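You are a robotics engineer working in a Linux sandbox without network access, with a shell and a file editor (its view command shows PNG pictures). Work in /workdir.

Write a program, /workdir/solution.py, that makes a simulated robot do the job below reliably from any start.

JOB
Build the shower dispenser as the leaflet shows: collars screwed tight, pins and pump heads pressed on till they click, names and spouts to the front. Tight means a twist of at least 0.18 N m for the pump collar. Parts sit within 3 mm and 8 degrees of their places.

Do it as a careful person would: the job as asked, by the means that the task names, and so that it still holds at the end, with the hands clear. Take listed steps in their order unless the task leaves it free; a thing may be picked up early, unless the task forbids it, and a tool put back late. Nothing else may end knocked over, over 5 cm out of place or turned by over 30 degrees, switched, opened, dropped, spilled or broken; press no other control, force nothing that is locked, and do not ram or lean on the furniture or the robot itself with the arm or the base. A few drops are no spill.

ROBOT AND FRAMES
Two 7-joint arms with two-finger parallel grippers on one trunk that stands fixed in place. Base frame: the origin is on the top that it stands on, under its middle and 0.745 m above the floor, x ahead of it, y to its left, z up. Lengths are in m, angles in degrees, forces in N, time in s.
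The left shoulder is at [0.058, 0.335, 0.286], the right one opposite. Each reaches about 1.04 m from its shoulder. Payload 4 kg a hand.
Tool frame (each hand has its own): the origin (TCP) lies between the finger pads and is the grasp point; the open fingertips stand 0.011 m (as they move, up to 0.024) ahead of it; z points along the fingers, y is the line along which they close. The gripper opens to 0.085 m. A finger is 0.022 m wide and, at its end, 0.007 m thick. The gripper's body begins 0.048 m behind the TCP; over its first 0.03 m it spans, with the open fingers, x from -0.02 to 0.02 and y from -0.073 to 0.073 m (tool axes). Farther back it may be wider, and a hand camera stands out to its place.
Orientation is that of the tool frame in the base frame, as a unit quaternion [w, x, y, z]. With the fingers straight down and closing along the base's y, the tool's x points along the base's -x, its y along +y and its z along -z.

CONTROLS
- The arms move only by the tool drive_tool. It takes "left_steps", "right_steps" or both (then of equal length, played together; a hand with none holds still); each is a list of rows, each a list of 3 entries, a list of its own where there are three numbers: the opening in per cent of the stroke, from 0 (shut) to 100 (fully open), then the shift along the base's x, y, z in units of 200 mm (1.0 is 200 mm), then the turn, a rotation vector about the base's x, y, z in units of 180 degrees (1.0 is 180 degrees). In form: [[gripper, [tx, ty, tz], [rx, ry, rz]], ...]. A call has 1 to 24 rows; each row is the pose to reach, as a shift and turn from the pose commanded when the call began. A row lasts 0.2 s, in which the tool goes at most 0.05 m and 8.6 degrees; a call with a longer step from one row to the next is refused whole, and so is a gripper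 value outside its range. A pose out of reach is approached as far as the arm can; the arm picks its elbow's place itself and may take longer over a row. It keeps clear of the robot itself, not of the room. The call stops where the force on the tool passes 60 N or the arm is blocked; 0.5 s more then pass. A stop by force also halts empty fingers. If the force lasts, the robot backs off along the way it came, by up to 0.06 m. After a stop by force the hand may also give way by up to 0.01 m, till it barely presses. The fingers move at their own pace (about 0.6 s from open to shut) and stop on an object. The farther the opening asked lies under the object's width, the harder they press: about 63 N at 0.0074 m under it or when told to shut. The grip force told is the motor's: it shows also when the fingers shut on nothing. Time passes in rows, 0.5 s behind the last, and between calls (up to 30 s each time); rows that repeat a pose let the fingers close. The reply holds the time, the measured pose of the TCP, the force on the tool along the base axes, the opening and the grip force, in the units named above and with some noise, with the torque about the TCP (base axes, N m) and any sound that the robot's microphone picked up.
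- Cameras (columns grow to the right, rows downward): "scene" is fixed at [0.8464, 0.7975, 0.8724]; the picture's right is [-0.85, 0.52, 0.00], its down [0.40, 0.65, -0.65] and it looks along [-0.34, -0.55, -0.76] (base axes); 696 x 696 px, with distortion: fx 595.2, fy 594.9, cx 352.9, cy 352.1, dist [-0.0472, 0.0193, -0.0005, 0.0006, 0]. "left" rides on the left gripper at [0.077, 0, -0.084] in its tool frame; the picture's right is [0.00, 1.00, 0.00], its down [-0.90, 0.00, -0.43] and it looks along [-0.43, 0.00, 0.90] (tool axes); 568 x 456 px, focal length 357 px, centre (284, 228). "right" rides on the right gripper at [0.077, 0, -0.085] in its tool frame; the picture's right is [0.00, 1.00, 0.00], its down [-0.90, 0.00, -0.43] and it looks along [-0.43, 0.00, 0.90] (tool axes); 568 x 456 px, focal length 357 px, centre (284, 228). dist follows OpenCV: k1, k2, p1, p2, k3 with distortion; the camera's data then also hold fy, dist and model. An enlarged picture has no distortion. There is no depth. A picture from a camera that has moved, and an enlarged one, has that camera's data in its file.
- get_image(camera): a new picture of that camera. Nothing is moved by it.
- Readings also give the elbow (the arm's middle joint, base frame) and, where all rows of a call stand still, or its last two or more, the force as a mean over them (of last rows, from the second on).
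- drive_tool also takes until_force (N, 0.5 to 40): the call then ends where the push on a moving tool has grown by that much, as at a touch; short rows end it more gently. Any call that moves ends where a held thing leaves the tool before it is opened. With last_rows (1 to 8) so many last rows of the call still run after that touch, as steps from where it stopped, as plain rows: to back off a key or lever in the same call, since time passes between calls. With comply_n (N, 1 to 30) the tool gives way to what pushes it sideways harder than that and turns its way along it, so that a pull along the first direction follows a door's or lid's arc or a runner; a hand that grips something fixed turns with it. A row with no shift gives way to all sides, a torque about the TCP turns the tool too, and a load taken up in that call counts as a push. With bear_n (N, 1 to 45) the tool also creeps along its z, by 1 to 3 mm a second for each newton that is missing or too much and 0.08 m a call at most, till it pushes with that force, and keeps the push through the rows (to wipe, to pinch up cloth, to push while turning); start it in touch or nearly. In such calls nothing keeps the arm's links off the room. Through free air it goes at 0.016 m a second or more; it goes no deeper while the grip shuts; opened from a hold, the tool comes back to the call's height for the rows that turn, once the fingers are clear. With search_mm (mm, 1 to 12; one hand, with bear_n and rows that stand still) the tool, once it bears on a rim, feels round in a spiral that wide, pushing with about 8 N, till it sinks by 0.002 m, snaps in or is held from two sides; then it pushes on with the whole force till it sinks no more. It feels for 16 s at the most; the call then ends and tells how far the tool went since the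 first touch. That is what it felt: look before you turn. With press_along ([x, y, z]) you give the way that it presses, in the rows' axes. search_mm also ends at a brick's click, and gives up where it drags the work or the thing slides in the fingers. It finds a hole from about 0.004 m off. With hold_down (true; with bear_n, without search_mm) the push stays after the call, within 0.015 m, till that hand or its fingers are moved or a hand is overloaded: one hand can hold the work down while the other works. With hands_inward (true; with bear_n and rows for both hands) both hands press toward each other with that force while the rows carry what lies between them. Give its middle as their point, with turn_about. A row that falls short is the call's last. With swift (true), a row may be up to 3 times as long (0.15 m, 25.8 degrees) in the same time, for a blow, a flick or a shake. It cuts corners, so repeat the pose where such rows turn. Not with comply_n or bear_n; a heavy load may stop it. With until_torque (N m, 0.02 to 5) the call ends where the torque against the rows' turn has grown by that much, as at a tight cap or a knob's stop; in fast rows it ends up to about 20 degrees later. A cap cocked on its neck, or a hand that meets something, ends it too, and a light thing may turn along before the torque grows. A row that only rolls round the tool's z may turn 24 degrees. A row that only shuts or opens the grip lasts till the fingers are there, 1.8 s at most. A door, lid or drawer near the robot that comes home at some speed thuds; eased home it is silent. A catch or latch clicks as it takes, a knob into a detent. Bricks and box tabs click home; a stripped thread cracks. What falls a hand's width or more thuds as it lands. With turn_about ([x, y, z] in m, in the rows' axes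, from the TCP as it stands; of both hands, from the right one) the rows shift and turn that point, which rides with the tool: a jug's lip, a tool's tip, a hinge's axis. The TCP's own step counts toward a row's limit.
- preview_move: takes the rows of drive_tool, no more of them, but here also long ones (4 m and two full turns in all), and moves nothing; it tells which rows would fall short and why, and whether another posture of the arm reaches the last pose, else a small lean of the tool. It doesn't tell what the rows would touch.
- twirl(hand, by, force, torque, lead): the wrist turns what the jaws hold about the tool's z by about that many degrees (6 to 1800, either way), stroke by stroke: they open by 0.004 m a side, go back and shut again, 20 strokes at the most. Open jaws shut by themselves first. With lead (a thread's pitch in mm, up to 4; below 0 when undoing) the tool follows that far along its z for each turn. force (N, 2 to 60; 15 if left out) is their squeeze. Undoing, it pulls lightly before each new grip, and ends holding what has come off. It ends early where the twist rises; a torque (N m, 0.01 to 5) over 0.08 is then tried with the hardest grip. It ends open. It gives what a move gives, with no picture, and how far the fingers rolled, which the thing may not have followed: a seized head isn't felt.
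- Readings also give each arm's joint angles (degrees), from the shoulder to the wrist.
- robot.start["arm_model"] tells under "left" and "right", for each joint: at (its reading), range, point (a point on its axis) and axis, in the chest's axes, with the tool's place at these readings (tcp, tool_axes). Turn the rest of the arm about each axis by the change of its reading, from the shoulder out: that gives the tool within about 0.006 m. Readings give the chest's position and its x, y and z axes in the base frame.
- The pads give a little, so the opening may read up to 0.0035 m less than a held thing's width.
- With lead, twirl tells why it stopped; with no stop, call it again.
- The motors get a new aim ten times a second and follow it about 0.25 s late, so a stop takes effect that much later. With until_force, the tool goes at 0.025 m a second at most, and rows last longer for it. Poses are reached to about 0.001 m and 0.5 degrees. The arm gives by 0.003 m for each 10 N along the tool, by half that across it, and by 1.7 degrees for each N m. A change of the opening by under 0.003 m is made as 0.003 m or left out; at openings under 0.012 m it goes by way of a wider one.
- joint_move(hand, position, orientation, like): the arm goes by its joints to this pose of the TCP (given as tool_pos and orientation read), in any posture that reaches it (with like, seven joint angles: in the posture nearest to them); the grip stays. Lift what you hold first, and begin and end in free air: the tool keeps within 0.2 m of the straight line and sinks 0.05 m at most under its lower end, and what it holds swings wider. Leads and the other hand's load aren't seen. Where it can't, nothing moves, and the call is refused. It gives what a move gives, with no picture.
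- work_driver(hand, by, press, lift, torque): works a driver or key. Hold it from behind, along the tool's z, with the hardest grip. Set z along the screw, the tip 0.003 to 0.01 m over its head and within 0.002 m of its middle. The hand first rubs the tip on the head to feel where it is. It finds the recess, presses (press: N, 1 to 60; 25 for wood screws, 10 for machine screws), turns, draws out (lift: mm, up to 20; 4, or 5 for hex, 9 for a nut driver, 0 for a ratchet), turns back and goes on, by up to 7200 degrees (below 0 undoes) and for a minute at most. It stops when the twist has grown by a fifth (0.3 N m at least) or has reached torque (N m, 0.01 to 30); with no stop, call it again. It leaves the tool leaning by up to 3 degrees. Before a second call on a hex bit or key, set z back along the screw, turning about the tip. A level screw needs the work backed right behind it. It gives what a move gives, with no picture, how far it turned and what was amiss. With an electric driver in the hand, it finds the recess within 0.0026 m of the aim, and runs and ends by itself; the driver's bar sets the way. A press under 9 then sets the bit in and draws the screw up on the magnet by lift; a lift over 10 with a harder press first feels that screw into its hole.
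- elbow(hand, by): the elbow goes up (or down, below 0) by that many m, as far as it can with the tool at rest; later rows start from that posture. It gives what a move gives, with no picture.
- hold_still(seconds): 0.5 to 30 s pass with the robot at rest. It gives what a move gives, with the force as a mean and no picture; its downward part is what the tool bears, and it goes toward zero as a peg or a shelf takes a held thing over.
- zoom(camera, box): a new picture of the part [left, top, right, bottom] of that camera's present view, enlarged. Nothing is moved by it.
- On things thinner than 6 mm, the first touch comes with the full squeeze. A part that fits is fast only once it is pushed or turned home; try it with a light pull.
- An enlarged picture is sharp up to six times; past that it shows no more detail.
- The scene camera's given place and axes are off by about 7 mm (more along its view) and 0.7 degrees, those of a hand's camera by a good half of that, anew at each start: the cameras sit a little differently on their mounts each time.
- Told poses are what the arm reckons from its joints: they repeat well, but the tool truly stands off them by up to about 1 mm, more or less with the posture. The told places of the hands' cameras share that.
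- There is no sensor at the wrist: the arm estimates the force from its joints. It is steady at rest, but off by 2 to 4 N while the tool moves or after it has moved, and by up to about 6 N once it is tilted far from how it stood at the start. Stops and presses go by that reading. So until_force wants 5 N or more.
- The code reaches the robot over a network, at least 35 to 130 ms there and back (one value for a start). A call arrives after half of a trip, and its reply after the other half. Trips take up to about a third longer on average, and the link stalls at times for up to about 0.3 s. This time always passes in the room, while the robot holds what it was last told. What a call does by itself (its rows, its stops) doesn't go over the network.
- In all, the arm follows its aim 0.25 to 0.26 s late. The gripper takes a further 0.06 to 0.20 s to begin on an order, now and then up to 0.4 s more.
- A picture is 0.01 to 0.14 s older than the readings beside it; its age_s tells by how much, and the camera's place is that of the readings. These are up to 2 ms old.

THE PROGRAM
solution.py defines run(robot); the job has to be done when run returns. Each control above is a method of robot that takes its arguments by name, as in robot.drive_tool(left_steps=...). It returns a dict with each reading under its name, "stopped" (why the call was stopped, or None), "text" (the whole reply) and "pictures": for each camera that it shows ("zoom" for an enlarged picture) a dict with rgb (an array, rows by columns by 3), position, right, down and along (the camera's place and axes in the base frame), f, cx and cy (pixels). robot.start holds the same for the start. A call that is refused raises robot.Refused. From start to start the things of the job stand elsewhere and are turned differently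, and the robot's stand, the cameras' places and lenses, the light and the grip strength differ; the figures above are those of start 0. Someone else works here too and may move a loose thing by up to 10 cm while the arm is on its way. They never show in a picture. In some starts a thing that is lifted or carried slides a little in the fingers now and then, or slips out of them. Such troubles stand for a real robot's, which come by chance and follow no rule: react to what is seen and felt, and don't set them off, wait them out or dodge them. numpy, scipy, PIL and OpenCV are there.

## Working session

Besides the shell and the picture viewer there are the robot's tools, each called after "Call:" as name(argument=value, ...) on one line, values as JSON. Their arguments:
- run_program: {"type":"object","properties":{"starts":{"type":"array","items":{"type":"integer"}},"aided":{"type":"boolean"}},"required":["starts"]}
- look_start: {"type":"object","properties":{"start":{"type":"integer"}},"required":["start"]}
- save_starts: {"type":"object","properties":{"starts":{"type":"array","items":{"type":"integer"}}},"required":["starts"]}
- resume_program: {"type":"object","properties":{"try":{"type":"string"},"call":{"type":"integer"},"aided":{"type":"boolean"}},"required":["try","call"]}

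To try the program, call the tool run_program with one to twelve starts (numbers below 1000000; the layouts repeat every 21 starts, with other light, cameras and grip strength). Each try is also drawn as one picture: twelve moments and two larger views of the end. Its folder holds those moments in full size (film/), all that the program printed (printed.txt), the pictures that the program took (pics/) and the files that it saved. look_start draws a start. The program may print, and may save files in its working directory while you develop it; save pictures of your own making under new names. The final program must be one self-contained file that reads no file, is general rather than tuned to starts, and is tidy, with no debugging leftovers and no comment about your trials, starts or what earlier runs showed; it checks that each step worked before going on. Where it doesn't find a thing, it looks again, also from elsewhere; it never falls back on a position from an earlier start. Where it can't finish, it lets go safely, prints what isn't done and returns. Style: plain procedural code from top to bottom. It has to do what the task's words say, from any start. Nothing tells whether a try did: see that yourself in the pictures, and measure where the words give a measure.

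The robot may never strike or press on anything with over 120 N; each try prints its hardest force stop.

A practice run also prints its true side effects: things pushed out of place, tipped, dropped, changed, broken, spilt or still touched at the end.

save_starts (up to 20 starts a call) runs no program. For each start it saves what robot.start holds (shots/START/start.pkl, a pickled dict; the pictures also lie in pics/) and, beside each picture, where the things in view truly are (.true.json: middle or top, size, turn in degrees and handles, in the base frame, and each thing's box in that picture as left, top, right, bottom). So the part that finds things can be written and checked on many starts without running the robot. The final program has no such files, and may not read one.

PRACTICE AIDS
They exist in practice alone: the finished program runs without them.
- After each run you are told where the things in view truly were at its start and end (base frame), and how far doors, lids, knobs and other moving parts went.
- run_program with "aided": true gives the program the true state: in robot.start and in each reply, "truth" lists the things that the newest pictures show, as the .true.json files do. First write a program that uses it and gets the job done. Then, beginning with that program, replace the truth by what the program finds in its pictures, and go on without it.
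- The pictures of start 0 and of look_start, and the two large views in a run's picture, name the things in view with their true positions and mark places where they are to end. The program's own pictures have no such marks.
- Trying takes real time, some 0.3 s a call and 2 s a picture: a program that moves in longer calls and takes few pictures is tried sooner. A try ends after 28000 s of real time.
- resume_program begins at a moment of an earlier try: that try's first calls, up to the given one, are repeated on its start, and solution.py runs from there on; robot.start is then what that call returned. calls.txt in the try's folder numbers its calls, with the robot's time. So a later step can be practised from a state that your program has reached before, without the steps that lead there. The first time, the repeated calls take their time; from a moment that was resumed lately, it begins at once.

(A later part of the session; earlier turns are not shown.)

```bash
cd /workdir; cat dev/p3_fit.py dev/p3b_search.py dev/p4_arm.py
```

```text
# ---------------------------------------------------------------- fitting shapes to pictures

EYES = {}


def as_view(picture, name):
    u, _, vt = np.linalg.svd(np.column_stack([picture['right'], picture['down'], picture['along']]))
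    rgb = np.asarray(picture['rgb'])
    return dict(name=name, told=frame(np.array(picture['position']) * 1000, u @ vt), f=picture['f'],
                centre=np.array([picture['cx'], picture['cy']]) - 0.5, rgb=rgb,
                soft=cv2.GaussianBlur(np.sqrt(rgb.astype(np.float32) + 12) * 20, (0, 0), 0.8), blockers=[], like={}, mat=np.zeros((0, 2)), cast=0)


def camera(view):
    return view['told'] @ EYES.get(view['name'], np.eye(4))


def project(view, points):
    c = apply(inverse(camera(view)), points)
    return c[..., :2] / np.maximum(c[..., 2:], 1e-3) * view['f'] + view['centre']


def on_level(view, pixels, z):
    """Where the rays through these pixels meet the level z."""
    C = camera(view)
    flat = (np.asarray(pixels, float) - view['centre']) / view['f']
    rays = np.concatenate([flat, np.ones_like(flat[..., :1])], -1) @ C[:3, :3].T
    return C[:3, 3] + rays * (z - C[2, 3]) / np.minimum(rays[..., 2:], -1e-3)


def in_picture(view, pixels, border=2):
    h, w = view['rgb'].shape[:2]
    return (pixels[..., 0] > border) & (pixels[..., 0] < w - 1 - border) & (pixels[..., 1] > border) & (pixels[..., 1] < h - 1 - border)


def sample(image, pixels):
    flat = pixels.reshape(-1, 2).astype(np.float32)
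    flat = np.vstack([flat, np.zeros((-len(flat) % 1000, 2), np.float32)]).reshape(-1, 1000, 2)
    values = cv2.remap(image, flat, None, cv2.INTER_LINEAR, borderMode=cv2.BORDER_REPLICATE)
    return values.reshape((-1,) + image.shape[2:])[:pixels[..., 0].size].reshape(pixels.shape[:-1] + image.shape[2:])


def covered(view, points, others=(), margin=0.25):
    """Which points the fingers or the other shapes hide in this view."""
    eye, out = camera(view)[:3, 3], np.zeros(len(points), bool)
    for solids, T in list(view['blockers']) + list(others):
        back = inverse(T)
        origin, local = apply(back, eye), apply(back, points)
        near = hidden([bounds(solids)], origin, local, min(margin, 0))
        if near.any():
            out[near] |= hidden(solids, origin, local[near], margin)
    return out


def seen_edges(body, eye, every=1):
    """The edge samples that a shape turns to the eye: points, tangents, outward ways and outline flags, in its own frame."""
    P, tangent, n1, n2, radius, side = (body[k][::every] for k in ('P', 'T', 'n1', 'n2', 'radius', 'side'))
    toward = unit(eye - P)
    across = unit(np.cross(tangent, toward))
    face1, face2 = (n1 * toward).sum(1) > 0, (n2 * toward).sum(1) > 0
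    outline = (face1 != face2) | (side != 0)
    across *= np.where(side != 0, side, np.sign((across * (n1 + n2)).sum(1)) + 0.0)[:, None]
    ok = (outline | (face1 & face2 & (radius < 0.9))) & (np.abs((tangent * toward).sum(1)) < 0.97)
    points = P + radius[:, None] * np.where(outline[:, None], across, unit(n1 + n2))
    ok[ok] = ~hidden(body['solids'], eye, points[ok])
    return points[ok], tangent[ok], across[ok], (outline & body['own'][::every])[ok], np.flatnonzero(ok)


def edge_points(view, body, T, others=()):
    """The visible edge samples of a shape at pose T: points, pixels, outward picture normals and outline flags."""
    local, tangent, across, outline, index = seen_edges(body, apply(inverse(T), camera(view)[:3, 3]))
    X = apply(T, local)
    pixels = project(view, X)
    ok = in_picture(view, pixels, 3)
    ok[ok] = ~covered(view, X[ok], others)
    X, pixels = X[ok], pixels[ok]
    along = project(view, X + 0.1 * tangent[ok] @ T[:3, :3].T) - pixels
    normal = unit(np.column_stack([-along[:, 1], along[:, 0]]))
    outward = ((project(view, X + 0.1 * across[ok] @ T[:3, :3].T) - pixels) * normal).sum(1)
    return X, pixels, normal * np.where(outward < 0, -1, 1)[:, None], outline[ok], index[ok]


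def find_edges(view, pixels, normal, reach):
    """Offset along each normal of the likeliest edge within reach pixels, and its strength."""
    steps = np.arange(-int(reach) - 3, int(reach) + 4)
    along = np.column_stack([-normal[:, 1], normal[:, 0]])
    line = pixels[:, None] + steps[:, None] * normal[:, None]
    profile = sum(sample(view['soft'], line + k * along[:, None]) for k in (-1.5, 0, 1.5)) / 3
    slope = np.linalg.norm(profile[:, 2:] - profile[:, :-2], axis=2) / 2
    left, middle, right = slope[:, :-2], slope[:, 1:-1], slope[:, 2:]
    offset = steps[2:-2] + 0.5 * (left - right) / np.minimum(left - 2 * middle + right, -1e-6)
    worth = np.where((middle > left) & (middle >= right), middle ** 0.7 * np.exp(-np.minimum((offset / reach) ** 2, 20)), 0)
    best, rows = worth.argmax(1), np.arange(len(pixels))
    found = worth[rows, best] > 0
    return np.where(found, offset[rows, best], 0), np.where(found, middle[rows, best], 0)


def edge_rows(view, body, T, reach, others=()):
    """For each visible edge sample: its point, the way that it would move, how far (mm), and a weight."""
    X, pixels, normal, _, index = edge_points(view, body, T, others)
    if len(X) == 0:
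        return X, X, np.zeros(0), np.zeros(0), index
    C = camera(view)
    local = apply(inverse(C), X)
    scale = view['f'] / local[:, 2]
    reach = max(reach * np.median(scale), 1.2)
    offset, strength = find_edges(view, pixels, normal, reach)
    way = np.column_stack([normal, -(normal * local[:, :2]).sum(1) / local[:, 2]]) @ C[:3, :3].T
    weight = np.clip((strength - 1.5) / 6, 0, 1) / (1 + (offset / (0.4 * reach)) ** 2) ** 2
    return X, way, offset / scale, weight, index


def fit(pairs, T, spread=(5, 5, 5, 5, 5, 5), reaches=(3, 2, 1.2, 0.7, 0.4, 0.3), others=(), axes=None, prior=None):
    """Move shapes together till their edges lie on the edges in the views that they are paired with.

    spread tells how far it may be from prior along and about the given axes (mm, degrees).
    Gives the pose, the share of its visible edges that were found, and their number.
    """
    prior = T if prior is None else prior
    basis = np.kron(np.eye(2), np.eye(3) if axes is None else axes[:3, :3])
    sigma = np.maximum(np.r_[spread[:3], np.radians(spread[3:])], 1e-6)
    share, count = 0.0, 0
    for reach in reaches:
        X, way, error, weight, _ = (np.concatenate(c) for c in zip(*[edge_rows(v, body, T, reach, others) for v, body in pairs]))
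        count = len(X)
        if count < 8:
            return T, 0.0, count
        J = np.column_stack([way, np.cross(X - T[:3, 3], way)]) @ basis
        off = np.r_[T[:3, 3] - prior[:3, 3], rotvec(T[:3, :3] @ prior[:3, :3].T)] @ basis
        w = weight / (0.35 + 0.5 * reach) ** 2
        step = np.linalg.solve(J.T @ (J * w[:, None]) + np.diag(sigma ** -2), J.T @ (w * error) - off / sigma ** 2)
        T = nudge(T, basis @ step)
        share = float(np.mean(np.minimum(weight * 2.5, 1)))
    return T, share, count


def fair_shares(normal):
    """Weights under which the few edge samples that run one way count nearly as much as the many that run another."""
    return 1 / (((normal @ normal.T) ** 8).sum(1) + 0.1 * len(normal))


def scan(view, body, T, shifts, slack, others=()):
    """How well a shape's edges lie within slack mm of the view's edges, for each of many shifts from T."""
    X, _, normal, _, _ = edge_points(view, body, T, others)
    if len(X) < 10:
        return np.zeros(len(shifts))
    X, normal = X[::len(X) // 200 + 1], normal[::len(X) // 200 + 1]
    reach = round(max(slack * view['f'] / np.median(np.linalg.norm(X - camera(view)[:3, 3], axis=1)), 1))
    if reach not in view['like']:
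        view['like'][reach] = cv2.GaussianBlur(view['soft'], (0, 0), reach / 2)
    image, at = view['like'][reach], project(view, X + shifts[:, None])
    across, along = (np.linalg.norm(sample(image, at + reach * way) - sample(image, at - reach * way), axis=2)
                     for way in (normal, normal[:, ::-1] * [-1, 1]))
    lift = np.maximum(across - along - 2, 0)
    return np.average(lift / (lift + 12), 1, fair_shares(normal))


def align(view, body, T, step, yaws=(0,), others=()):
    """The best of the poses that lie up to six steps aside from T and are turned by one of yaws."""
    core, shifts = apply(T, body['core']), step * lattice(range(-6, 7), range(-6, 7), [0])
    turned = [shift(*core) @ turn('z', yaw) @ shift(*-core) @ T for yaw in yaws]
    scores = np.array([scan(view, body, U, shifts, step, others) for U in turned])
    row, column = np.unravel_index(scores.argmax(), scores.shape)
    return shift(*shifts[column]) @ turned[row]
# ---------------------------------------------------------------- searching pictures

def ramp(value, low, high):
    return np.clip((value - low) / (high - low), 0, 1)


def likeness(view, colour):
    """For each pixel, how much it looks like the colour, from 0 to 1."""
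    if colour not in view['like']:
        R, G, B = (np.log(cv2.GaussianBlur(view['rgb'].astype(np.float32), (0, 0), 0.7) + 6) - np.float32(view['cast'])).transpose(2, 0, 1)
        light, tint = (R + G + B) / 3, cv2.GaussianBlur(G - (R + B) / 2, (0, 0), 1)
        plain = 1 - ramp(np.maximum(np.abs(R - B - 0.1), 2 * np.abs(tint)), 0.35, 0.55)
        mat_light, mat_tint = np.median(light), 0.09
        if len(view['mat']) > 60:
            lights, tints = sample(light, view['mat']), sample(tint, view['mat'])
            mat_tint = np.clip(np.percentile(tints, 60), 0.03, 0.15)
            mat_light = np.percentile(lights[np.argsort(np.abs(tints - mat_tint))[:len(tints) // 3]], 65)
        grey = plain * ramp(mat_tint - tint, 0.03, 0.065)
        view['like'][colour] = dict(
            green=lambda: ramp(np.minimum(G - R, G - B), 0.14, 0.32),
            blue=lambda: ramp(np.minimum(B - R - 0.1, B - G + 0.05), 0.1, 0.3),
            orange=lambda: ramp(np.minimum(R - G, G - B), 0.18, 0.3),
            wood=lambda: ramp(np.minimum(R - G, (G - B) / 2), 0.08, 0.15),
            red=lambda: ramp(np.minimum(R + B - 2 * G, R - G - 0.1), 0.15, 0.4),
            black=lambda: np.maximum(plain * ramp(mat_light - light, 0.35, 0.7), grey * ramp(mat_light - light, -0.25, -0.05)),
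            white=lambda: np.maximum(ramp(mat_tint - tint, 0.03, 0.065) * ramp(light - mat_light, -0.2, 0.05), ramp(light - mat_light, 0.25, 0.45)),
            mat=lambda: plain * ramp(cv2.GaussianBlur(tint, (0, 0), 2) - np.median(tint), 0.02, 0.05),
            chrome=lambda: np.maximum(ramp(mat_tint - tint, 0.03, 0.065), ramp(light - mat_light, 0.25, 0.45)), paper=lambda: plain)[colour]().astype(np.float32)
    return view['like'][colour]


OUTLINED = ('green', 'blue', 'orange', 'wood', 'red', 'black', 'mat')


def silhouette(view, colour):
    """A view in which the outlines of things of the colour stand out over all other edges."""
    if colour in OUTLINED and 'outlined ' + colour not in view['like']:
        view['like']['outlined ' + colour] = np.dstack([0.15 * view['soft'], 80 * likeness(view, colour)])
    return dict(view, soft=view['like'].get('outlined ' + colour, view['soft']))


def evidence(view, colour, pixels):
    """Maps over a grid of pixels: for 16 outward ways of an outline, then for 8 ways of an inner edge."""
    spacing = np.linalg.norm(np.diff(pixels[len(pixels) // 2], axis=0), axis=1)[len(pixels) // 2]
    h, w = view['rgb'].shape[:2]
    lo = np.clip(pixels.reshape(-1, 2).min(0).astype(int) - 8, 0, [w - 2, h - 2])
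    hi = np.clip(pixels.reshape(-1, 2).max(0).astype(int) + 8, lo + 2, [w, h])
    crop = np.dstack([view['soft'][lo[1]:hi[1], lo[0]:hi[0]], likeness(view, colour)[lo[1]:hi[1], lo[0]:hi[0]]])
    flat = sample(cv2.GaussianBlur(crop, (0, 0), float(np.clip(0.4 * spacing, 0.1, 8))), pixels - lo)
    gx, gy = (cv2.Sobel(flat, cv2.CV_32F, 1 - k, k, scale=1 / 8) for k in (0, 1))
    xx, xy, yy = ((a[..., :3] * b[..., :3]).sum(2) for a, b in ((gx, gx), (gx, gy), (gy, gy)))
    maps = np.zeros((24,) + xx.shape, np.float32)
    for k in range(8):
        c, s = float(np.cos(k * np.pi / 8)), float(np.sin(k * np.pi / 8))
        power = np.maximum(c * c * xx + 2 * c * s * xy + s * s * yy, 0)
        edge = ramp(np.sqrt(power) - 1.3 * np.sqrt(np.maximum(xx + yy - power, 0)), 1, 9)
        maps[16 + k] = maps[k] = maps[8 + k] = edge
        if colour in OUTLINED:
            fall = -3.5 * (c * gx[..., 3] + s * gy[..., 3])
            maps[k], maps[8 + k] = (0.5 * edge + 0.5 * np.clip(sign * fall, 0, 1) for sign in (1, -1))
    maps = np.array([0.6 * cv2.blur(cv2.dilate(m, np.ones((3, 3))), (3, 3)) + 0.4 * m for m in maps])
    maps[:, ~in_picture(view, pixels)] = 0.15
    return maps


def about_z(yaws):
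    return [turn('z', yaw) for yaw in yaws]


def search(view, body, colour, pose, turns, centre, radius, others=(), fineness=55):
    """The best place within radius of centre for a shape that lies as in pose and takes one of the turns about its core: (score, pose)."""
    eye, middle = camera(view)[:3, 3], apply(pose, body['core'])
    size = float(np.linalg.norm(body['hi'] - body['lo']))
    step = max(size / fineness, 1.0, radius / 40)
    n = int((radius * 1.2 + 1.3 * np.linalg.norm(body['P'] - body['core'], axis=1).max()) / step) + 3
    x, y = np.meshgrid(centre[0] + step * np.arange(-n, n + 1), centre[1] + step * np.arange(-n, n + 1))
    places = np.stack([x, y, np.full(x.shape, middle[2])], -1)
    pixels = project(view, places)
    aside, spread = np.maximum(np.abs(x - centre[0]), np.abs(y - centre[1])), max(int(0.08 * size / step), 4)
    like = (sample(likeness(view, colour), pixels) > 0.6) & in_picture(view, pixels) & (aside <= radius + spread * step)
    if like.any():
        like[like] = ~covered(view, places[like] + [0, 0, 3], others, -2)
    free = (cv2.dilate(like.astype(np.uint8), np.ones((2 * spread + 1,) * 2)) > 0) & (aside <= radius)
    for solids, T in others if free.any() else ():
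        local = apply(inverse(T), places[free])
        if depth_in(bounds(solids), local).max(initial=0) > 0:
            free[free] = ~filled(solids, local)
    if not free.any():
        return 0.0, None
    maps = evidence(view, colour, pixels)
    offsets = ((places[free, :2] - centre[:2]) / step).astype(np.float32)
    best = 0.0, None
    for turned in turns:
        T = shift(centre[0], centre[1], middle[2]) @ turned @ shift(*-middle) @ pose
        local, tangent, across, outline, _ = seen_edges(body, apply(inverse(T), eye), len(body['P']) // 260 + 1)
        X = apply(T, np.stack([local, local + 0.1 * tangent, local + 0.1 * across]))
        stretch = (eye[2] - middle[2]) / np.maximum(eye[2] - X[..., 2:], 1)
        at, ahead, beside = eye[:2] + stretch * (X[..., :2] - eye[:2])
        normal = (ahead - at)[:, ::-1] * [-1, 1]
        normal *= np.sign(((beside - at) * normal).sum(1))[:, None]
        way = np.round(np.arctan2(normal[:, 1], normal[:, 0]) * 8 / np.pi).astype(np.int32) % 16
        cells = ((at - centre[:2]) / step + n + 0.5).astype(np.float32)[:, :, None] + stretch[0].astype(np.float32)[:, :, None] * offsets.T
        cells = np.clip(cells, 0, 2 * n).astype(np.int32)
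        index = (np.where(outline, way, 16 + way % 8)[:, None] * (2 * n + 1) + cells[:, 1]) * (2 * n + 1) + cells[:, 0]
        weight = np.where(outline, 1.0, 0.6).astype(np.float32)
        score = weight @ maps.take(index) / max(weight.sum(), 1)
        if score.max() > best[0]:
            best = float(score.max()), shift(*offsets[score.argmax()] * step, 0) @ T
    return best


def agreement(view, body, colour, T, others=()):
    """How well a shape at T agrees with a view, from 0 to 1, and what share of its edges the view shows."""
    X, pixels, normal, outline, _ = edge_points(view, body, T, others)
    eye = camera(view)[:3, 3]
    shown = len(X) / max(len(seen_edges(body, apply(inverse(T), eye))[0]), 1)
    if len(X) < 10:
        return 0.0, shown
    scale = view['f'] / np.median(np.linalg.norm(X - eye, axis=1))
    along = normal[:, ::-1] * [-1, 1]

    def slope(at, way):
        return np.linalg.norm(sum(sample(view['soft'], at + way + k * along) - sample(view['soft'], at - way + k * along) for k in (-1, 1)), axis=1) / 4

    slack = max(0.4 * scale, 0.7)
    spots = [pixels + k * slack * normal for k in (-1, -0.5, 0, 0.5, 1)]
    edge = ramp(np.max([slope(at, normal) - 1.3 * slope(at, along) for at in spots], 0), 1, 5)
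    score = np.average(edge, weights=np.where(outline, 1, 0.5) * fair_shares(normal))
    if colour in OUTLINED and outline.mean() > 0.2:
        inside, outside = (sample(likeness(view, colour), pixels[outline] + k * max(1.2 * scale, 1.8) * normal[outline]).mean() for k in SIDES)
        score *= ramp(inside, 0.05, 0.45) * (1 - 0.4 * ramp(outside - inside, -0.2, 0))
    return float(score), shown
# ---------------------------------------------------------------- the arms

HANDS = ('left', 'right')
SWIVELS = np.arange(-60, 61, 12)
STATE = {}
ARMS = {}


def command(name, **arguments):
    reply = getattr(STATE['robot'], name)(**arguments)
    STATE['clicks'] += 'snap' in str(reply.get('heard')) or 'click' in str(reply.get('heard'))
    if 'time_s' in reply:
        STATE.update(reply=reply, steady=name == 'hold_still')
    return reply


def tool(hand):
    w, x, y, z = STATE['reply'][hand + '_orientation']
    return frame(np.array(STATE['reply'][hand + '_tool_pos']) * 1000, Rotation.from_quat([x, y, z, w]).as_matrix())


def joints(hand):
    return np.array(STATE['reply'][hand + '_joint angles'], float)


def width(hand):
    return STATE['reply'][hand + '_gripper_width'] * 1000


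def forward(hand, q):
    """Tool frames, joint points and joint axes for rows of joint angles."""
    arm, q = ARMS[hand], np.atleast_2d(q)
    R, p = np.tile(np.eye(3), (len(q), 1, 1)), np.zeros((len(q), 3))
    points, axes = [], []
    for point, axis, change in zip(arm['point'], arm['axis'], np.radians(q - arm['at']).T):
        points.append(R @ point + p)
        axes.append(R @ axis)
        K = np.cross(np.eye(3), axis)
        R = R @ (np.eye(3) + np.sin(change)[:, None, None] * K + (1 - np.cos(change))[:, None, None] * (K @ K))
        p = points[-1] - R @ point
    T = np.tile(np.eye(4), (len(q), 1, 1))
    T[:, :3, :3], T[:, :3, 3] = R, p
    return T @ arm['tool'], np.stack(points, 1), np.stack(axes, 1)


def read_arms(start):
    """Take over the arms' models, and the lengths and senses that they have when stretched upright."""
    chest = frame(np.array(start['chest position']) * 1000, np.array(start['chest axes']).T)
    for hand in HANDS:
        model = start['arm_model'][hand]
        rot = Rotation.from_matrix(np.array(model['tool_axes']).T).as_matrix()
        arm = ARMS[hand] = dict(at=np.array(model['at']), range=np.array(model['range']), axis=unit(np.array(model['axis']) @ chest[:3, :3].T),
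                                point=apply(chest, np.array(model['point']) * 1000), tool=chest @ frame(np.array(model['tcp']) * 1000, rot))
        T, points, axes = (a[0] for a in forward(hand, np.zeros(7)))
        arm.update(shoulder=np.r_[points[0, :2], points[1, 2]], lengths=np.diff([points[1, 2], points[3, 2], points[5, 2], T[2, 3]]),
                   sense=np.sign(axes[np.arange(7), [2, 1, 2, 1, 2, 1, 2]]), upright=T[:3, :3], aim=tool(hand), opening=STROKE)


def settle(hand, q, T, rounds=3):
    """The joint angles nearest to the rows of q that put the tool at T."""
    for _ in range(rounds):
        now, points, axes = forward(hand, q)
        spin = Rotation.from_matrix(T[:3, :3] @ now[:, :3, :3].transpose(0, 2, 1)).as_rotvec()
        error = np.concatenate([T[:3, 3] - now[:, :3, 3], spin * 300], 1)
        J = np.concatenate([np.cross(axes, now[:, None, :3, 3] - points), axes * 300], 2)
        q = q + np.degrees(J @ np.linalg.solve(J.transpose(0, 2, 1) @ J + 25 * np.eye(6), error[..., None]))[..., 0]
    return q


def room(hand, q):
    """How far the nearest joint is from its limit."""
    limits = ARMS[hand]['range']
    return np.minimum(q - limits[:, 0], limits[:, 1] - q).min(-1)


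def zyz(R):
    first = np.arctan2(R[:, 1, 2], R[:, 0, 2])
    middle = np.arccos(np.clip(R[:, 2, 2], -1, 1))
    both = np.arctan2(R[:, 1, 0] - R[:, 0, 1], R[:, 0, 0] + R[:, 1, 1])
    angles = np.degrees(np.column_stack([first, middle, both - first]))
    return angles, angles * [1, -1, 1] + [180, 0, 180]


def postures(hand, T):
    """Elbow-up joint angles that reach T, with a cost for each, the cheapest first."""
    arm = ARMS[hand]
    upper, lower, last = arm['lengths']
    reach = T[:3, 3] - last * T[:3, 2] - arm['shoulder']
    far, along = np.linalg.norm(reach), unit(reach)
    if not upper - lower + 50 < far < upper + lower - 8:
        return np.zeros((0, 7)), np.zeros(0)
    side = unit(np.cross([0, 0, 1], along))
    swivel = np.radians(SWIVELS)[:, None]
    out = np.cos(swivel) * np.cross(along, side) + np.sin(swivel) * side
    lift = np.arccos((upper ** 2 + far ** 2 - lower ** 2) / (2 * upper * far))
    bend = 180 - np.degrees(np.arccos((upper ** 2 + lower ** 2 - far ** 2) / (2 * upper * lower)))
    z, y = np.cos(lift) * along + np.sin(lift) * out, np.cross(out, along)
    R = np.stack([np.cross(y, z), y, z], 2)
    wrists = zyz((R @ turn('y', bend)[:3, :3]).transpose(0, 2, 1) @ T[:3, :3] @ arm['upright'].T)
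    q = np.vstack([np.column_stack([s, np.full(len(s), bend), w]) for s in zyz(R) for w in wrists])
    q, swivel = wrap(q * arm['sense']), np.tile(SWIVELS, 4)
    ok = (room(hand, q) > 0) & (np.abs(q[:, 2]) < 110)
    if not ok.any():
        return np.zeros((0, 7)), np.zeros(0)
    q, swivel = settle(hand, q[ok], T), swivel[ok]
    spare = room(hand, q)
    cost = (swivel / 40) ** 2 + (np.maximum(35 - spare, 0) / 18) ** 2 + (np.maximum(25 - np.abs(q[:, 5]), 0) / 12) ** 2 + (q[:, 4] / 150) ** 2
    near = np.linalg.norm(apply(T, lattice([0], [0], (0, -100, -200)))[:, :2] - arm['shoulder'][:2], axis=1).min()
    cost += (max(45 - bend, 0) / 16) ** 2 + (max(240 - near, 0) / 25) ** 2
    order = [i for i in np.argsort(cost) if spare[i] > 4]
    return q[order], cost[order]
```

```bash
cd /workdir; cat dev/p5_move.py dev/p7_plan.py
```

```text
# ---------------------------------------------------------------- what stands where

FIXED = {}
PARTS = []
CLOUDS = {}
TABLE = [box(-1500, 1500, -1500, 1500, -100, 0)], np.eye(4)
BEHIND_TRUNK = [box(-1000, -20, -28, 28, 0, 1200)], np.eye(4)


def standing(*skip):
    """Solids and poses of all that is known to stand on the table, but for the given parts and their holders."""
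    rest_of_kit = [p for p in PARTS if not any(p is s for s in skip)]
    return (list(FIXED.values()) + [(p['body']['solids'], p['pose']) for p in rest_of_kit if p['pose'] is not None]
            + [p['holder'] for p in rest_of_kit if p['holder']])


def support(point):
    """The height of the mat or the table under a point."""
    if 'mat' in FIXED and depth_in(MAT['solids'][0], apply(inverse(FIXED['mat'][1]), point) * [1, 1, 0] - [0, 0, 1]) > 0:
        return MAT_TOP
    return 0.0


def arm_points(hand, q):
    """Points along the upper arm, the forearm and the wrist for rows of joint angles."""
    T, points, _ = forward(hand, q)
    knots = [points[:, 1], points[:, 3], points[:, 5], T[:, :3, 3] - 200 * T[:, :3, 2]]
    spans = (np.linspace(0.35, 1, 7), np.linspace(0.1, 1, 8), np.linspace(0.3, 1, 3))
    return np.concatenate([a + k * (b - a) for a, b, span in zip(knots, knots[1:], spans) for k in span])


def arm_solids(hand):
    links = [box(x - 45, x + 45, y - 45, y + 45, z - 45, z + 45) for x, y, z in arm_points(hand, joints(hand))]
    return [(links, np.eye(4)), (HAND + fingers(width(hand)), tool(hand))]


def robot_feet():
    return [(TRUNK, np.eye(4))] + [([rod(48, 0, 330, *arm['shoulder'][:2])], np.eye(4)) for arm in ARMS.values()]


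def surroundings(part=None):
    """All that a hand has to keep clear of while it holds or grips the part, but for the other arm."""
    return standing(part) + ([part['holder']] if part and part['holder'] else []) + [TABLE, BEHIND_TRUNK] + robot_feet()


def obstacles(hand, part=None):
    return surroundings(part) + arm_solids(HANDS[hand == 'left'])


def hand_cloud(opening):
    """Points on the gripper in the tool frame, each with the room that it needs."""
    key = round(opening * 2) / 2
    if key not in CLOUDS:
        solids = fingers(key)
        tips = [s for s in solids if s['hi'][2] > fingertip(key) - 10]
        groups = (skin(tips, 3.5), 0), (skin([s for s in solids if s['hi'][2] < fingertip(key) - 10], 8), 2), (skin(HAND, 12), 6)
        CLOUDS[key] = np.vstack([np.column_stack([points, np.full(len(points), need)]) for points, need in groups])
    return CLOUDS[key]


def clearance(cloud, world, enough=25.0):
    """The least room between points, each with its need, and the solids of the world; enough at the most."""
    least, low, high = enough, (cloud[:, :3] - cloud[:, 3:]).min(0), (cloud[:, :3] + cloud[:, 3:]).max(0)
    for solids, T in world:
        hull = bounds(solids)
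        reach = apply(T, corners(hull))
        if (reach.min(0) > high + least).any() or (reach.max(0) < low - least).any():
            continue
        near = cloud[cloud[:, 2] - cloud[:, 3] < reach[:, 2].max() + least]
        local = apply(inverse(T), near[:, :3])
        close = -depth_in(hull, local) - near[:, 3] < least
        if close.any():
            least = min(least, *((-depth_in(s, local[close]) - near[close, 3]).min() for s in solids if not s['cut']))
    return float(least)


def distances(points, world):
    """How far each point is from the nearest solid of the world, or 50 mm at the most."""
    least = np.full(len(points), 50.0)
    for solids, T in world:
        local = apply(inverse(T), points)
        if depth_in(bounds(solids), local).max() > -50:
            least = np.min([least] + [-depth_in(s, local) for s in solids if not s['cut']], 0)
    return least


def part_cloud(part, step=6):
    points = skin(part['body']['solids'], step)
    return np.column_stack([points, np.zeros(len(points))])


def placed(cloud, poses):
    return np.vstack([np.column_stack([apply(T, cloud[:, :3]), cloud[:, 3]]) for T in poses])


def arm_cloud(hand, q):
    points = arm_points(hand, q)
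    return np.column_stack([points, np.full(len(points), 60)])


# ---------------------------------------------------------------- moving

def drive(hand, poses, **options):
    """Lead the tool through the poses, one a row. Gives why it was stopped, or None."""
    arm = ARMS[hand]
    for row in range(0, len(poses), 24):
        aim, chunk = arm['aim'], poses[row:row + 24]
        rows = [[float(np.clip(arm['opening'] / STROKE * 100, 0, 100)), ((T[:3, 3] - aim[:3, 3]) / 200).tolist(),
                 (rotvec(T[:3, :3] @ aim[:3, :3].T) / np.pi).tolist()] for T in chunk]
        stopped = command('drive_tool', **{hand + '_steps': rows}, **options)['stopped']
        arm['aim'] = tool(hand) if stopped else chunk[-1]
        if stopped:
            return stopped
    return None


def glide(hand, T, pace=35.0, **options):
    """Go straight to T, by pace mm a row."""
    start = ARMS[hand]['aim']
    far, turned = gap(start, T)
    count = int(max(far / pace, turned / 7)) + 1
    return drive(hand, [between(start, T, (k + 1) / count) for k in range(count)], **options)


def set_opening(hand, opening):
    ARMS[hand]['opening'] = float(np.clip(opening, 0, STROKE))
    drive(hand, [ARMS[hand]['aim']])


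def open_to(hand, opening):
    if abs(opening - ARMS[hand]['opening']) > 2:
        set_opening(hand, opening)


def swing(hand, q, halvings=2):
    """Go by the joints to the posture q, in halves where the whole way is refused. Gives why it was stopped, or None."""
    T = forward(hand, q)[0][0]
    x, y, z, w = Rotation.from_matrix(T[:3, :3]).as_quat()
    try:
        stopped = command('joint_move', hand=hand, position=(T[:3, 3] / 1000).tolist(), orientation=[w, x, y, z], like=q.tolist())['stopped']
    except STATE['robot'].Refused:
        if not halvings:
            return 'refused'
        return swing(hand, (q + joints(hand)) / 2, halvings - 1) or swing(hand, q, halvings - 1)
    ARMS[hand]['aim'] = tool(hand) if stopped else T
    return stopped


def lifted(hand, q, level):
    """The posture like q with the tool at the level, drawn in toward the shoulder as far as its reach asks."""
    arm, T = ARMS[hand], forward(hand, q)[0][0]
    if level < T[2, 3] + 1:
        return q
    goal = raised(T, level - T[2, 3])
    wrist = goal[:3, 3] - arm['lengths'][2] * goal[:3, 2] - arm['shoulder']
    spare = np.sqrt(max((arm['lengths'][:2].sum() - 10) ** 2 - wrist[2] ** 2, 0)) - np.linalg.norm(wrist[:2])
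    goal[:2, 3] += min(spare, 0) * unit(wrist[:2])
    for share in (0.33, 0.67, 1):
        q = settle(hand, np.atleast_2d(q), between(T, goal, share), 2)[0]
    return q


def way_room(hand, a, b, cloud, world):
    """The least room on the way by the joints from posture a to posture b."""
    path = a + np.linspace(0, 1, int(np.abs(b - a).max() / 3) + 4)[:, None] * (b - a)
    if room(hand, b) < min(room(hand, a), 1) - 0.1:
        return -100.0
    least = clearance(arm_cloud(hand, path), world)
    return least if least < 0 else min(least, clearance(placed(cloud, forward(hand, path)[0]), world))


def travel(hand, T, part=None):
    """Bring the tool to T over all that is known, with the part that it holds. Tells whether it got there."""
    world, here, start = obstacles(hand, part), tool(hand), joints(hand)
    cloud = hand_cloud(width(hand))[::3]
    if part:
        cloud = np.vstack([cloud, placed(part_cloud(part, 8), [part['grip']])])
    far, turned = gap(here, T)
    if far < 90 and turned < 25:
        end = settle(hand, start[None], T)[0]
        if room(hand, end) > 8 and way_room(hand, start, end, cloud, world) > (2 if far < 25 else 6):
            return not glide(hand, T)
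    options, costs = postures(hand, T)
    options = options[np.argsort(costs + np.abs(options - start).max(1) / 150)]
    options = [q for q in options[:12] if clearance(arm_cloud(hand, q), world) > 0][:4]
    best, route = 2.0, None
    levels = [(z, z) for z in (0, 110, 145) * bool(part) + (180, 220, 270, 330, 400, 480)] + [(220, 0), (0, 220), (400, 0), (0, 400)]
    for (up, down), end in itertools.product(levels, options):
        a, b = lifted(hand, start, up), lifted(hand, end, down)
        least = way_room(hand, a, b, cloud, world)
        if least > best and min(way_room(hand, start, a, cloud, world), way_room(hand, b, end, cloud, world)) > -6:
            best, route = least, (a, b)
            if least > 16:
                break
    if route is None:
        return False
    if route[0] is not start and glide(hand, forward(hand, route[0])[0][0]):
        return False
    if swing(hand, route[1]):
        return False
    return not (gap(ARMS[hand]['aim'], T)[0] > 0.5 and glide(hand, T))


def park(hand):
    """Take an arm up and aside, out of the other arm's way and of the scene camera's view."""
    shoulder = ARMS[hand]['shoulder']
    T = shift(shoulder[0], shoulder[1], 430) @ turn('z', 70 * np.sign(shoulder[1])) @ shift(340, 0, 0) @ turn('z', 180) @ DOWN
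    return gap(tool(hand), T)[0] < 5 or travel(hand, T)
# ---------------------------------------------------------------- planning

HOVER = 70.0
LET_GO = 4.5
PAD_SPOTS = ((0, 99, 0), (0, 2.5, 1.5), (0, 1.6, 2.2), (7, 4, 1.2), (-7, 4, 1.2), (9.5, 1.3, 3), (-9.5, 1.3, 3))
PARKED_ARM = [rod(55, 0, 720)]
GRASPS = {}
PLANNED = {}


def grasps(part):
    """All the ways to hold a part: the tool's poses and the fingertips' corners in the part's frame, the widths and the costs."""
    if part['kind'] not in GRASPS:
        rows = []
        for (point, line, across, depth), flip, tilt, (aside, deepest, extra) in itertools.product(part['grips'], (0, 180), range(-180, 180, 15), PAD_SPOTS):
            G = shift(*point) @ line @ turn('z', flip) @ DOWN @ turn('y', tilt) @ shift(aside, 0, min(depth, deepest) - fingertip(across))
            tips = apply(G, lattice((-11, 11), (-across / 2, across / 2), [fingertip(across)]))
            out_of_view = 1.2 * (apply(inverse(G), corners(part['body']))[:, 0].max() > 80)
            rows.append((G, tips, across, extra + out_of_view + np.linalg.norm(point - part['core']) / 25 + across / 30))
        GRASPS[part['kind']] = [np.array(column) for column in zip(*rows)]
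    return GRASPS[part['kind']]


def once(function, T, *arguments):
    """Work a thing out for a tool pose only once while a plan is made."""
    key = (function, (T[:3].round(2) + 0.0).tobytes()) + tuple(a for a in arguments if isinstance(a, (str, float)))
    if key not in PLANNED:
        PLANNED[key] = function(T, *arguments)
    return PLANNED[key]


def hand_room(T, across, opening, world):
    """The least room for a hand that comes to T along its fingers and closes there from opening to across."""
    there = np.vstack([hand_cloud(opening), hand_cloud(across + 2)[::2]])
    least = clearance(placed(there, [T]), world, 5.0)
    if least < 0:
        return least
    return min(least, clearance(placed(hand_cloud(opening)[::2], [T @ shift(0, 0, -back) for back in (12, 35, HOVER)]), world, 5.0))


def way_in(T, across, world):
    """How wide to open for a grasp, and what the lack of room costs; None where there is no room."""
    options = []
    for spare in (16, 10, 6):
        least = hand_room(T, across, across + spare, world)
        if least > 0.35:
            options.append((1.5 / (0.5 + least) + 8 / spare, across + spare))
        if least > 0.9 or least < -6:
            break
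    return min(options, default=None)


def release_height(T, across, drop, world):
    """How far over the pose T the hand has room to let go; None where that is more than drop."""
    height = 0.0
    while height <= drop:
        least = hand_room(raised(T, height), across, across + LET_GO, world)
        if least > 0.45:
            return height
        height += max(0.8 - least, 0.7)
    return None


def arm_cost(T, hand, world):
    """What the easiest posture costs in which the arm reaches T and keeps clear."""
    other = [(PARKED_ARM, shift(*ARMS[HANDS[hand == 'left']]['shoulder'][:2], 0))]
    for q, cost in itertools.islice(zip(*postures(hand, T)), 8):
        if clearance(arm_cloud(hand, q), world + other, 1.0) > 0:
            return cost + 0.3 * np.abs(q - joints(hand)).max() / 90
    return np.inf


def lift_height(part):
    """How far a part has to rise to be clear of its holder, of the dispenser and of its neighbours."""
    cloud, world = part_cloud(part), surroundings(part)
    return next((up for up in range(25, 130, 10) if clearance(placed(cloud, [raised(part['pose'], up)]), world) > 8), 25)


def goals_at(part, T, way=None):
    """The poses that leave a part the same as at T; way is how it lies there, None in its place."""
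    limits = dict(entry=10, drop=2.0, lean=77) if way else {key: part[key] for key in ('entry', 'drop', 'lean')}
    return [dict(limits, pose=T @ turn('z', yaw), way=way) for yaw in np.arange(0, 360, 360 / (part['turns'] or 12))]


def landing(part, hand, G, across, goal, world):
    """What it costs to put a part that is held by G at a goal, and how high over it to let go."""
    T = goal['pose'] @ G
    height = once(release_height, T, float(across), float(goal['drop']), world)
    if height is None or part['clicks'] and not goal['way'] and apply(G, [0, 0, fingertip(across)])[0] > 25:
        return np.inf, None
    return height / 8 + max(once(arm_cost, raised(T, up), hand, world) for up in (0, goal['entry'] + 35)), height


def mishaps(part, hand, hold):
    """What a grasp costs for being like those that the hand has tried in vain."""
    gaps = [gap(hold, T) for h, T in part['failed'] if h == hand]
    return sum(8 * max(1 - far / 80 - turned / 60, 0) for far, turned in gaps)


def best_leg(part, T, lift, goals, world, bound=np.inf):
    """The cheapest way, under the bound, to take a part that lies at T to one of the goals; None if there is none."""
    G, tips, across, price = grasps(part)
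    upward = T[2, :3] @ G[:, :3, :3]
    usable = np.flatnonzero((upward[:, 2] < -0.22) & (np.abs(upward[:, 1]) < 0.6)
                            & (apply(T, tips)[..., 2].min(1) > support(apply(T, part['core'])) + 0.3))
    ends = np.array([goal['pose'][2, :3] for goal in goals]) @ G[usable, :3, :3]
    leans = [np.degrees(np.arccos(np.clip(-z, -1, 1))) for z in (upward[usable, 2:], ends[..., 2])]
    plain = price[usable, None] + sum(lean / 20 + (lean / 45) ** 2 for lean in leans)
    plain[(leans[1] > goals[0]['lean']) | (np.abs(ends[..., 1]) > 0.15)] = np.inf
    best, with_part = None, world + [(part['body']['solids'], T)]
    for row, column in zip(*np.unravel_index(np.argsort(plain, axis=None), plain.shape)):
        i, goal = usable[row], goals[column]
        if plain[row, column] + 0.8 >= bound:
            break
        hold = T @ G[i]
        opening = once(way_in, hold, float(across[i]), with_part)
        for hand in HANDS * (opening is not None):
            cost = plain[row, column] + opening[0] + (hand != STATE['busy']) + mishaps(part, hand, hold)
            if cost < bound:
                cost += max(once(arm_cost, pose, hand, world) for pose in (hold, hold @ shift(0, 0, -HOVER), raised(hold, lift)))
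            if cost < bound:
                more, height = landing(part, hand, G[i], across[i], goal, world)
                if cost + more < bound:
                    bound = cost + more
                    best = dict(cost=bound, hand=hand, G=G[i], across=across[i], opening=opening[1], goal=goal, height=height)
    return best


def free_spots(world, count=2):
    """Places on the mat that have the most room round them."""
    spots = apply(FIXED['mat'][1], lattice(range(-20, 170, 25), range(-330, 331, 30), [0]))
    things = [thing for thing in world if thing is not FIXED['mat'] and thing is not TABLE]
    worth = np.array([clearance(np.column_stack([p + [[0, 0, 5], [0, 0, 40]], [0, 0]]), things, 95.0) for p in spots])
    worth -= 0.04 * np.linalg.norm(spots - WORK[:3, 3], axis=1)
    chosen = []
    for _ in range(count):
        chosen.append(spots[worth.argmax()])
        worth[np.linalg.norm(spots - chosen[-1], axis=1) < 130] = -1e3
    return chosen


def stopovers(part, world):
    """Poses on the mat in which a part could be put down on its way, each with its way of lying."""
    cloud, things = part_cloud(part), [thing for thing in world if thing is not FIXED['mat'] and thing is not TABLE]
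    for spot, way in itertools.product(free_spots(world), part['rests']):
        if placed(cloud, [way['pose']])[:, 2].min() < 1:
            core = apply(way['pose'], part['core'])
            for yaw in headings(part, way)[::4]:
                T = shift(*spot) @ turn('z', yaw + heading(WORK[:, 0])) @ shift(-core[0], -core[1], 0) @ way['pose']
                points = placed(cloud, [T])
                if clearance(points, things) > 6 and all(support(p) for p in points[::40, :3]):
                    yield T, way


def due(part):
    """Whether a part is the next in the leaflet's order."""
    return part is next(p for p in PARTS if not p['done'])


def plan(part, earlier=None):
    """The next leg of a part's way: straight to its place, or else to a stopover from which it can go on.

    A part whose turn has not come goes to a stopover. The stopover of an earlier plan is kept while it serves.
    """
    PLANNED.clear()
    world, home, lift = surroundings(part), goals_at(part, WORK @ part['place']), lift_height(part)
    if earlier and earlier['goal']['way']:
        best = best_leg(part, part['pose'], lift, goals_at(part, earlier['goal']['pose'], earlier['goal']['way']), world, earlier['cost'] + 3)
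        if best:
            return best
    best = best_leg(part, part['pose'], lift, home, world) if due(part) else None
    bound = best['cost'] - 8 if best else np.inf
    for T, way in stopovers(part, world) if bound > 8 else ():
        leg = best_leg(part, part['pose'], lift, goals_at(part, T, way), world, bound - 3)
        if leg:
            onward = best_leg(part, T, 25, home, world, min(bound - leg['cost'], 30))
            cost = leg['cost'] + (onward['cost'] if onward else 40 + angle(T[:3, 2], [0, 0, 1]) / 3)
            if cost < bound:
                best, bound = leg, cost - 1.2
    return best
```

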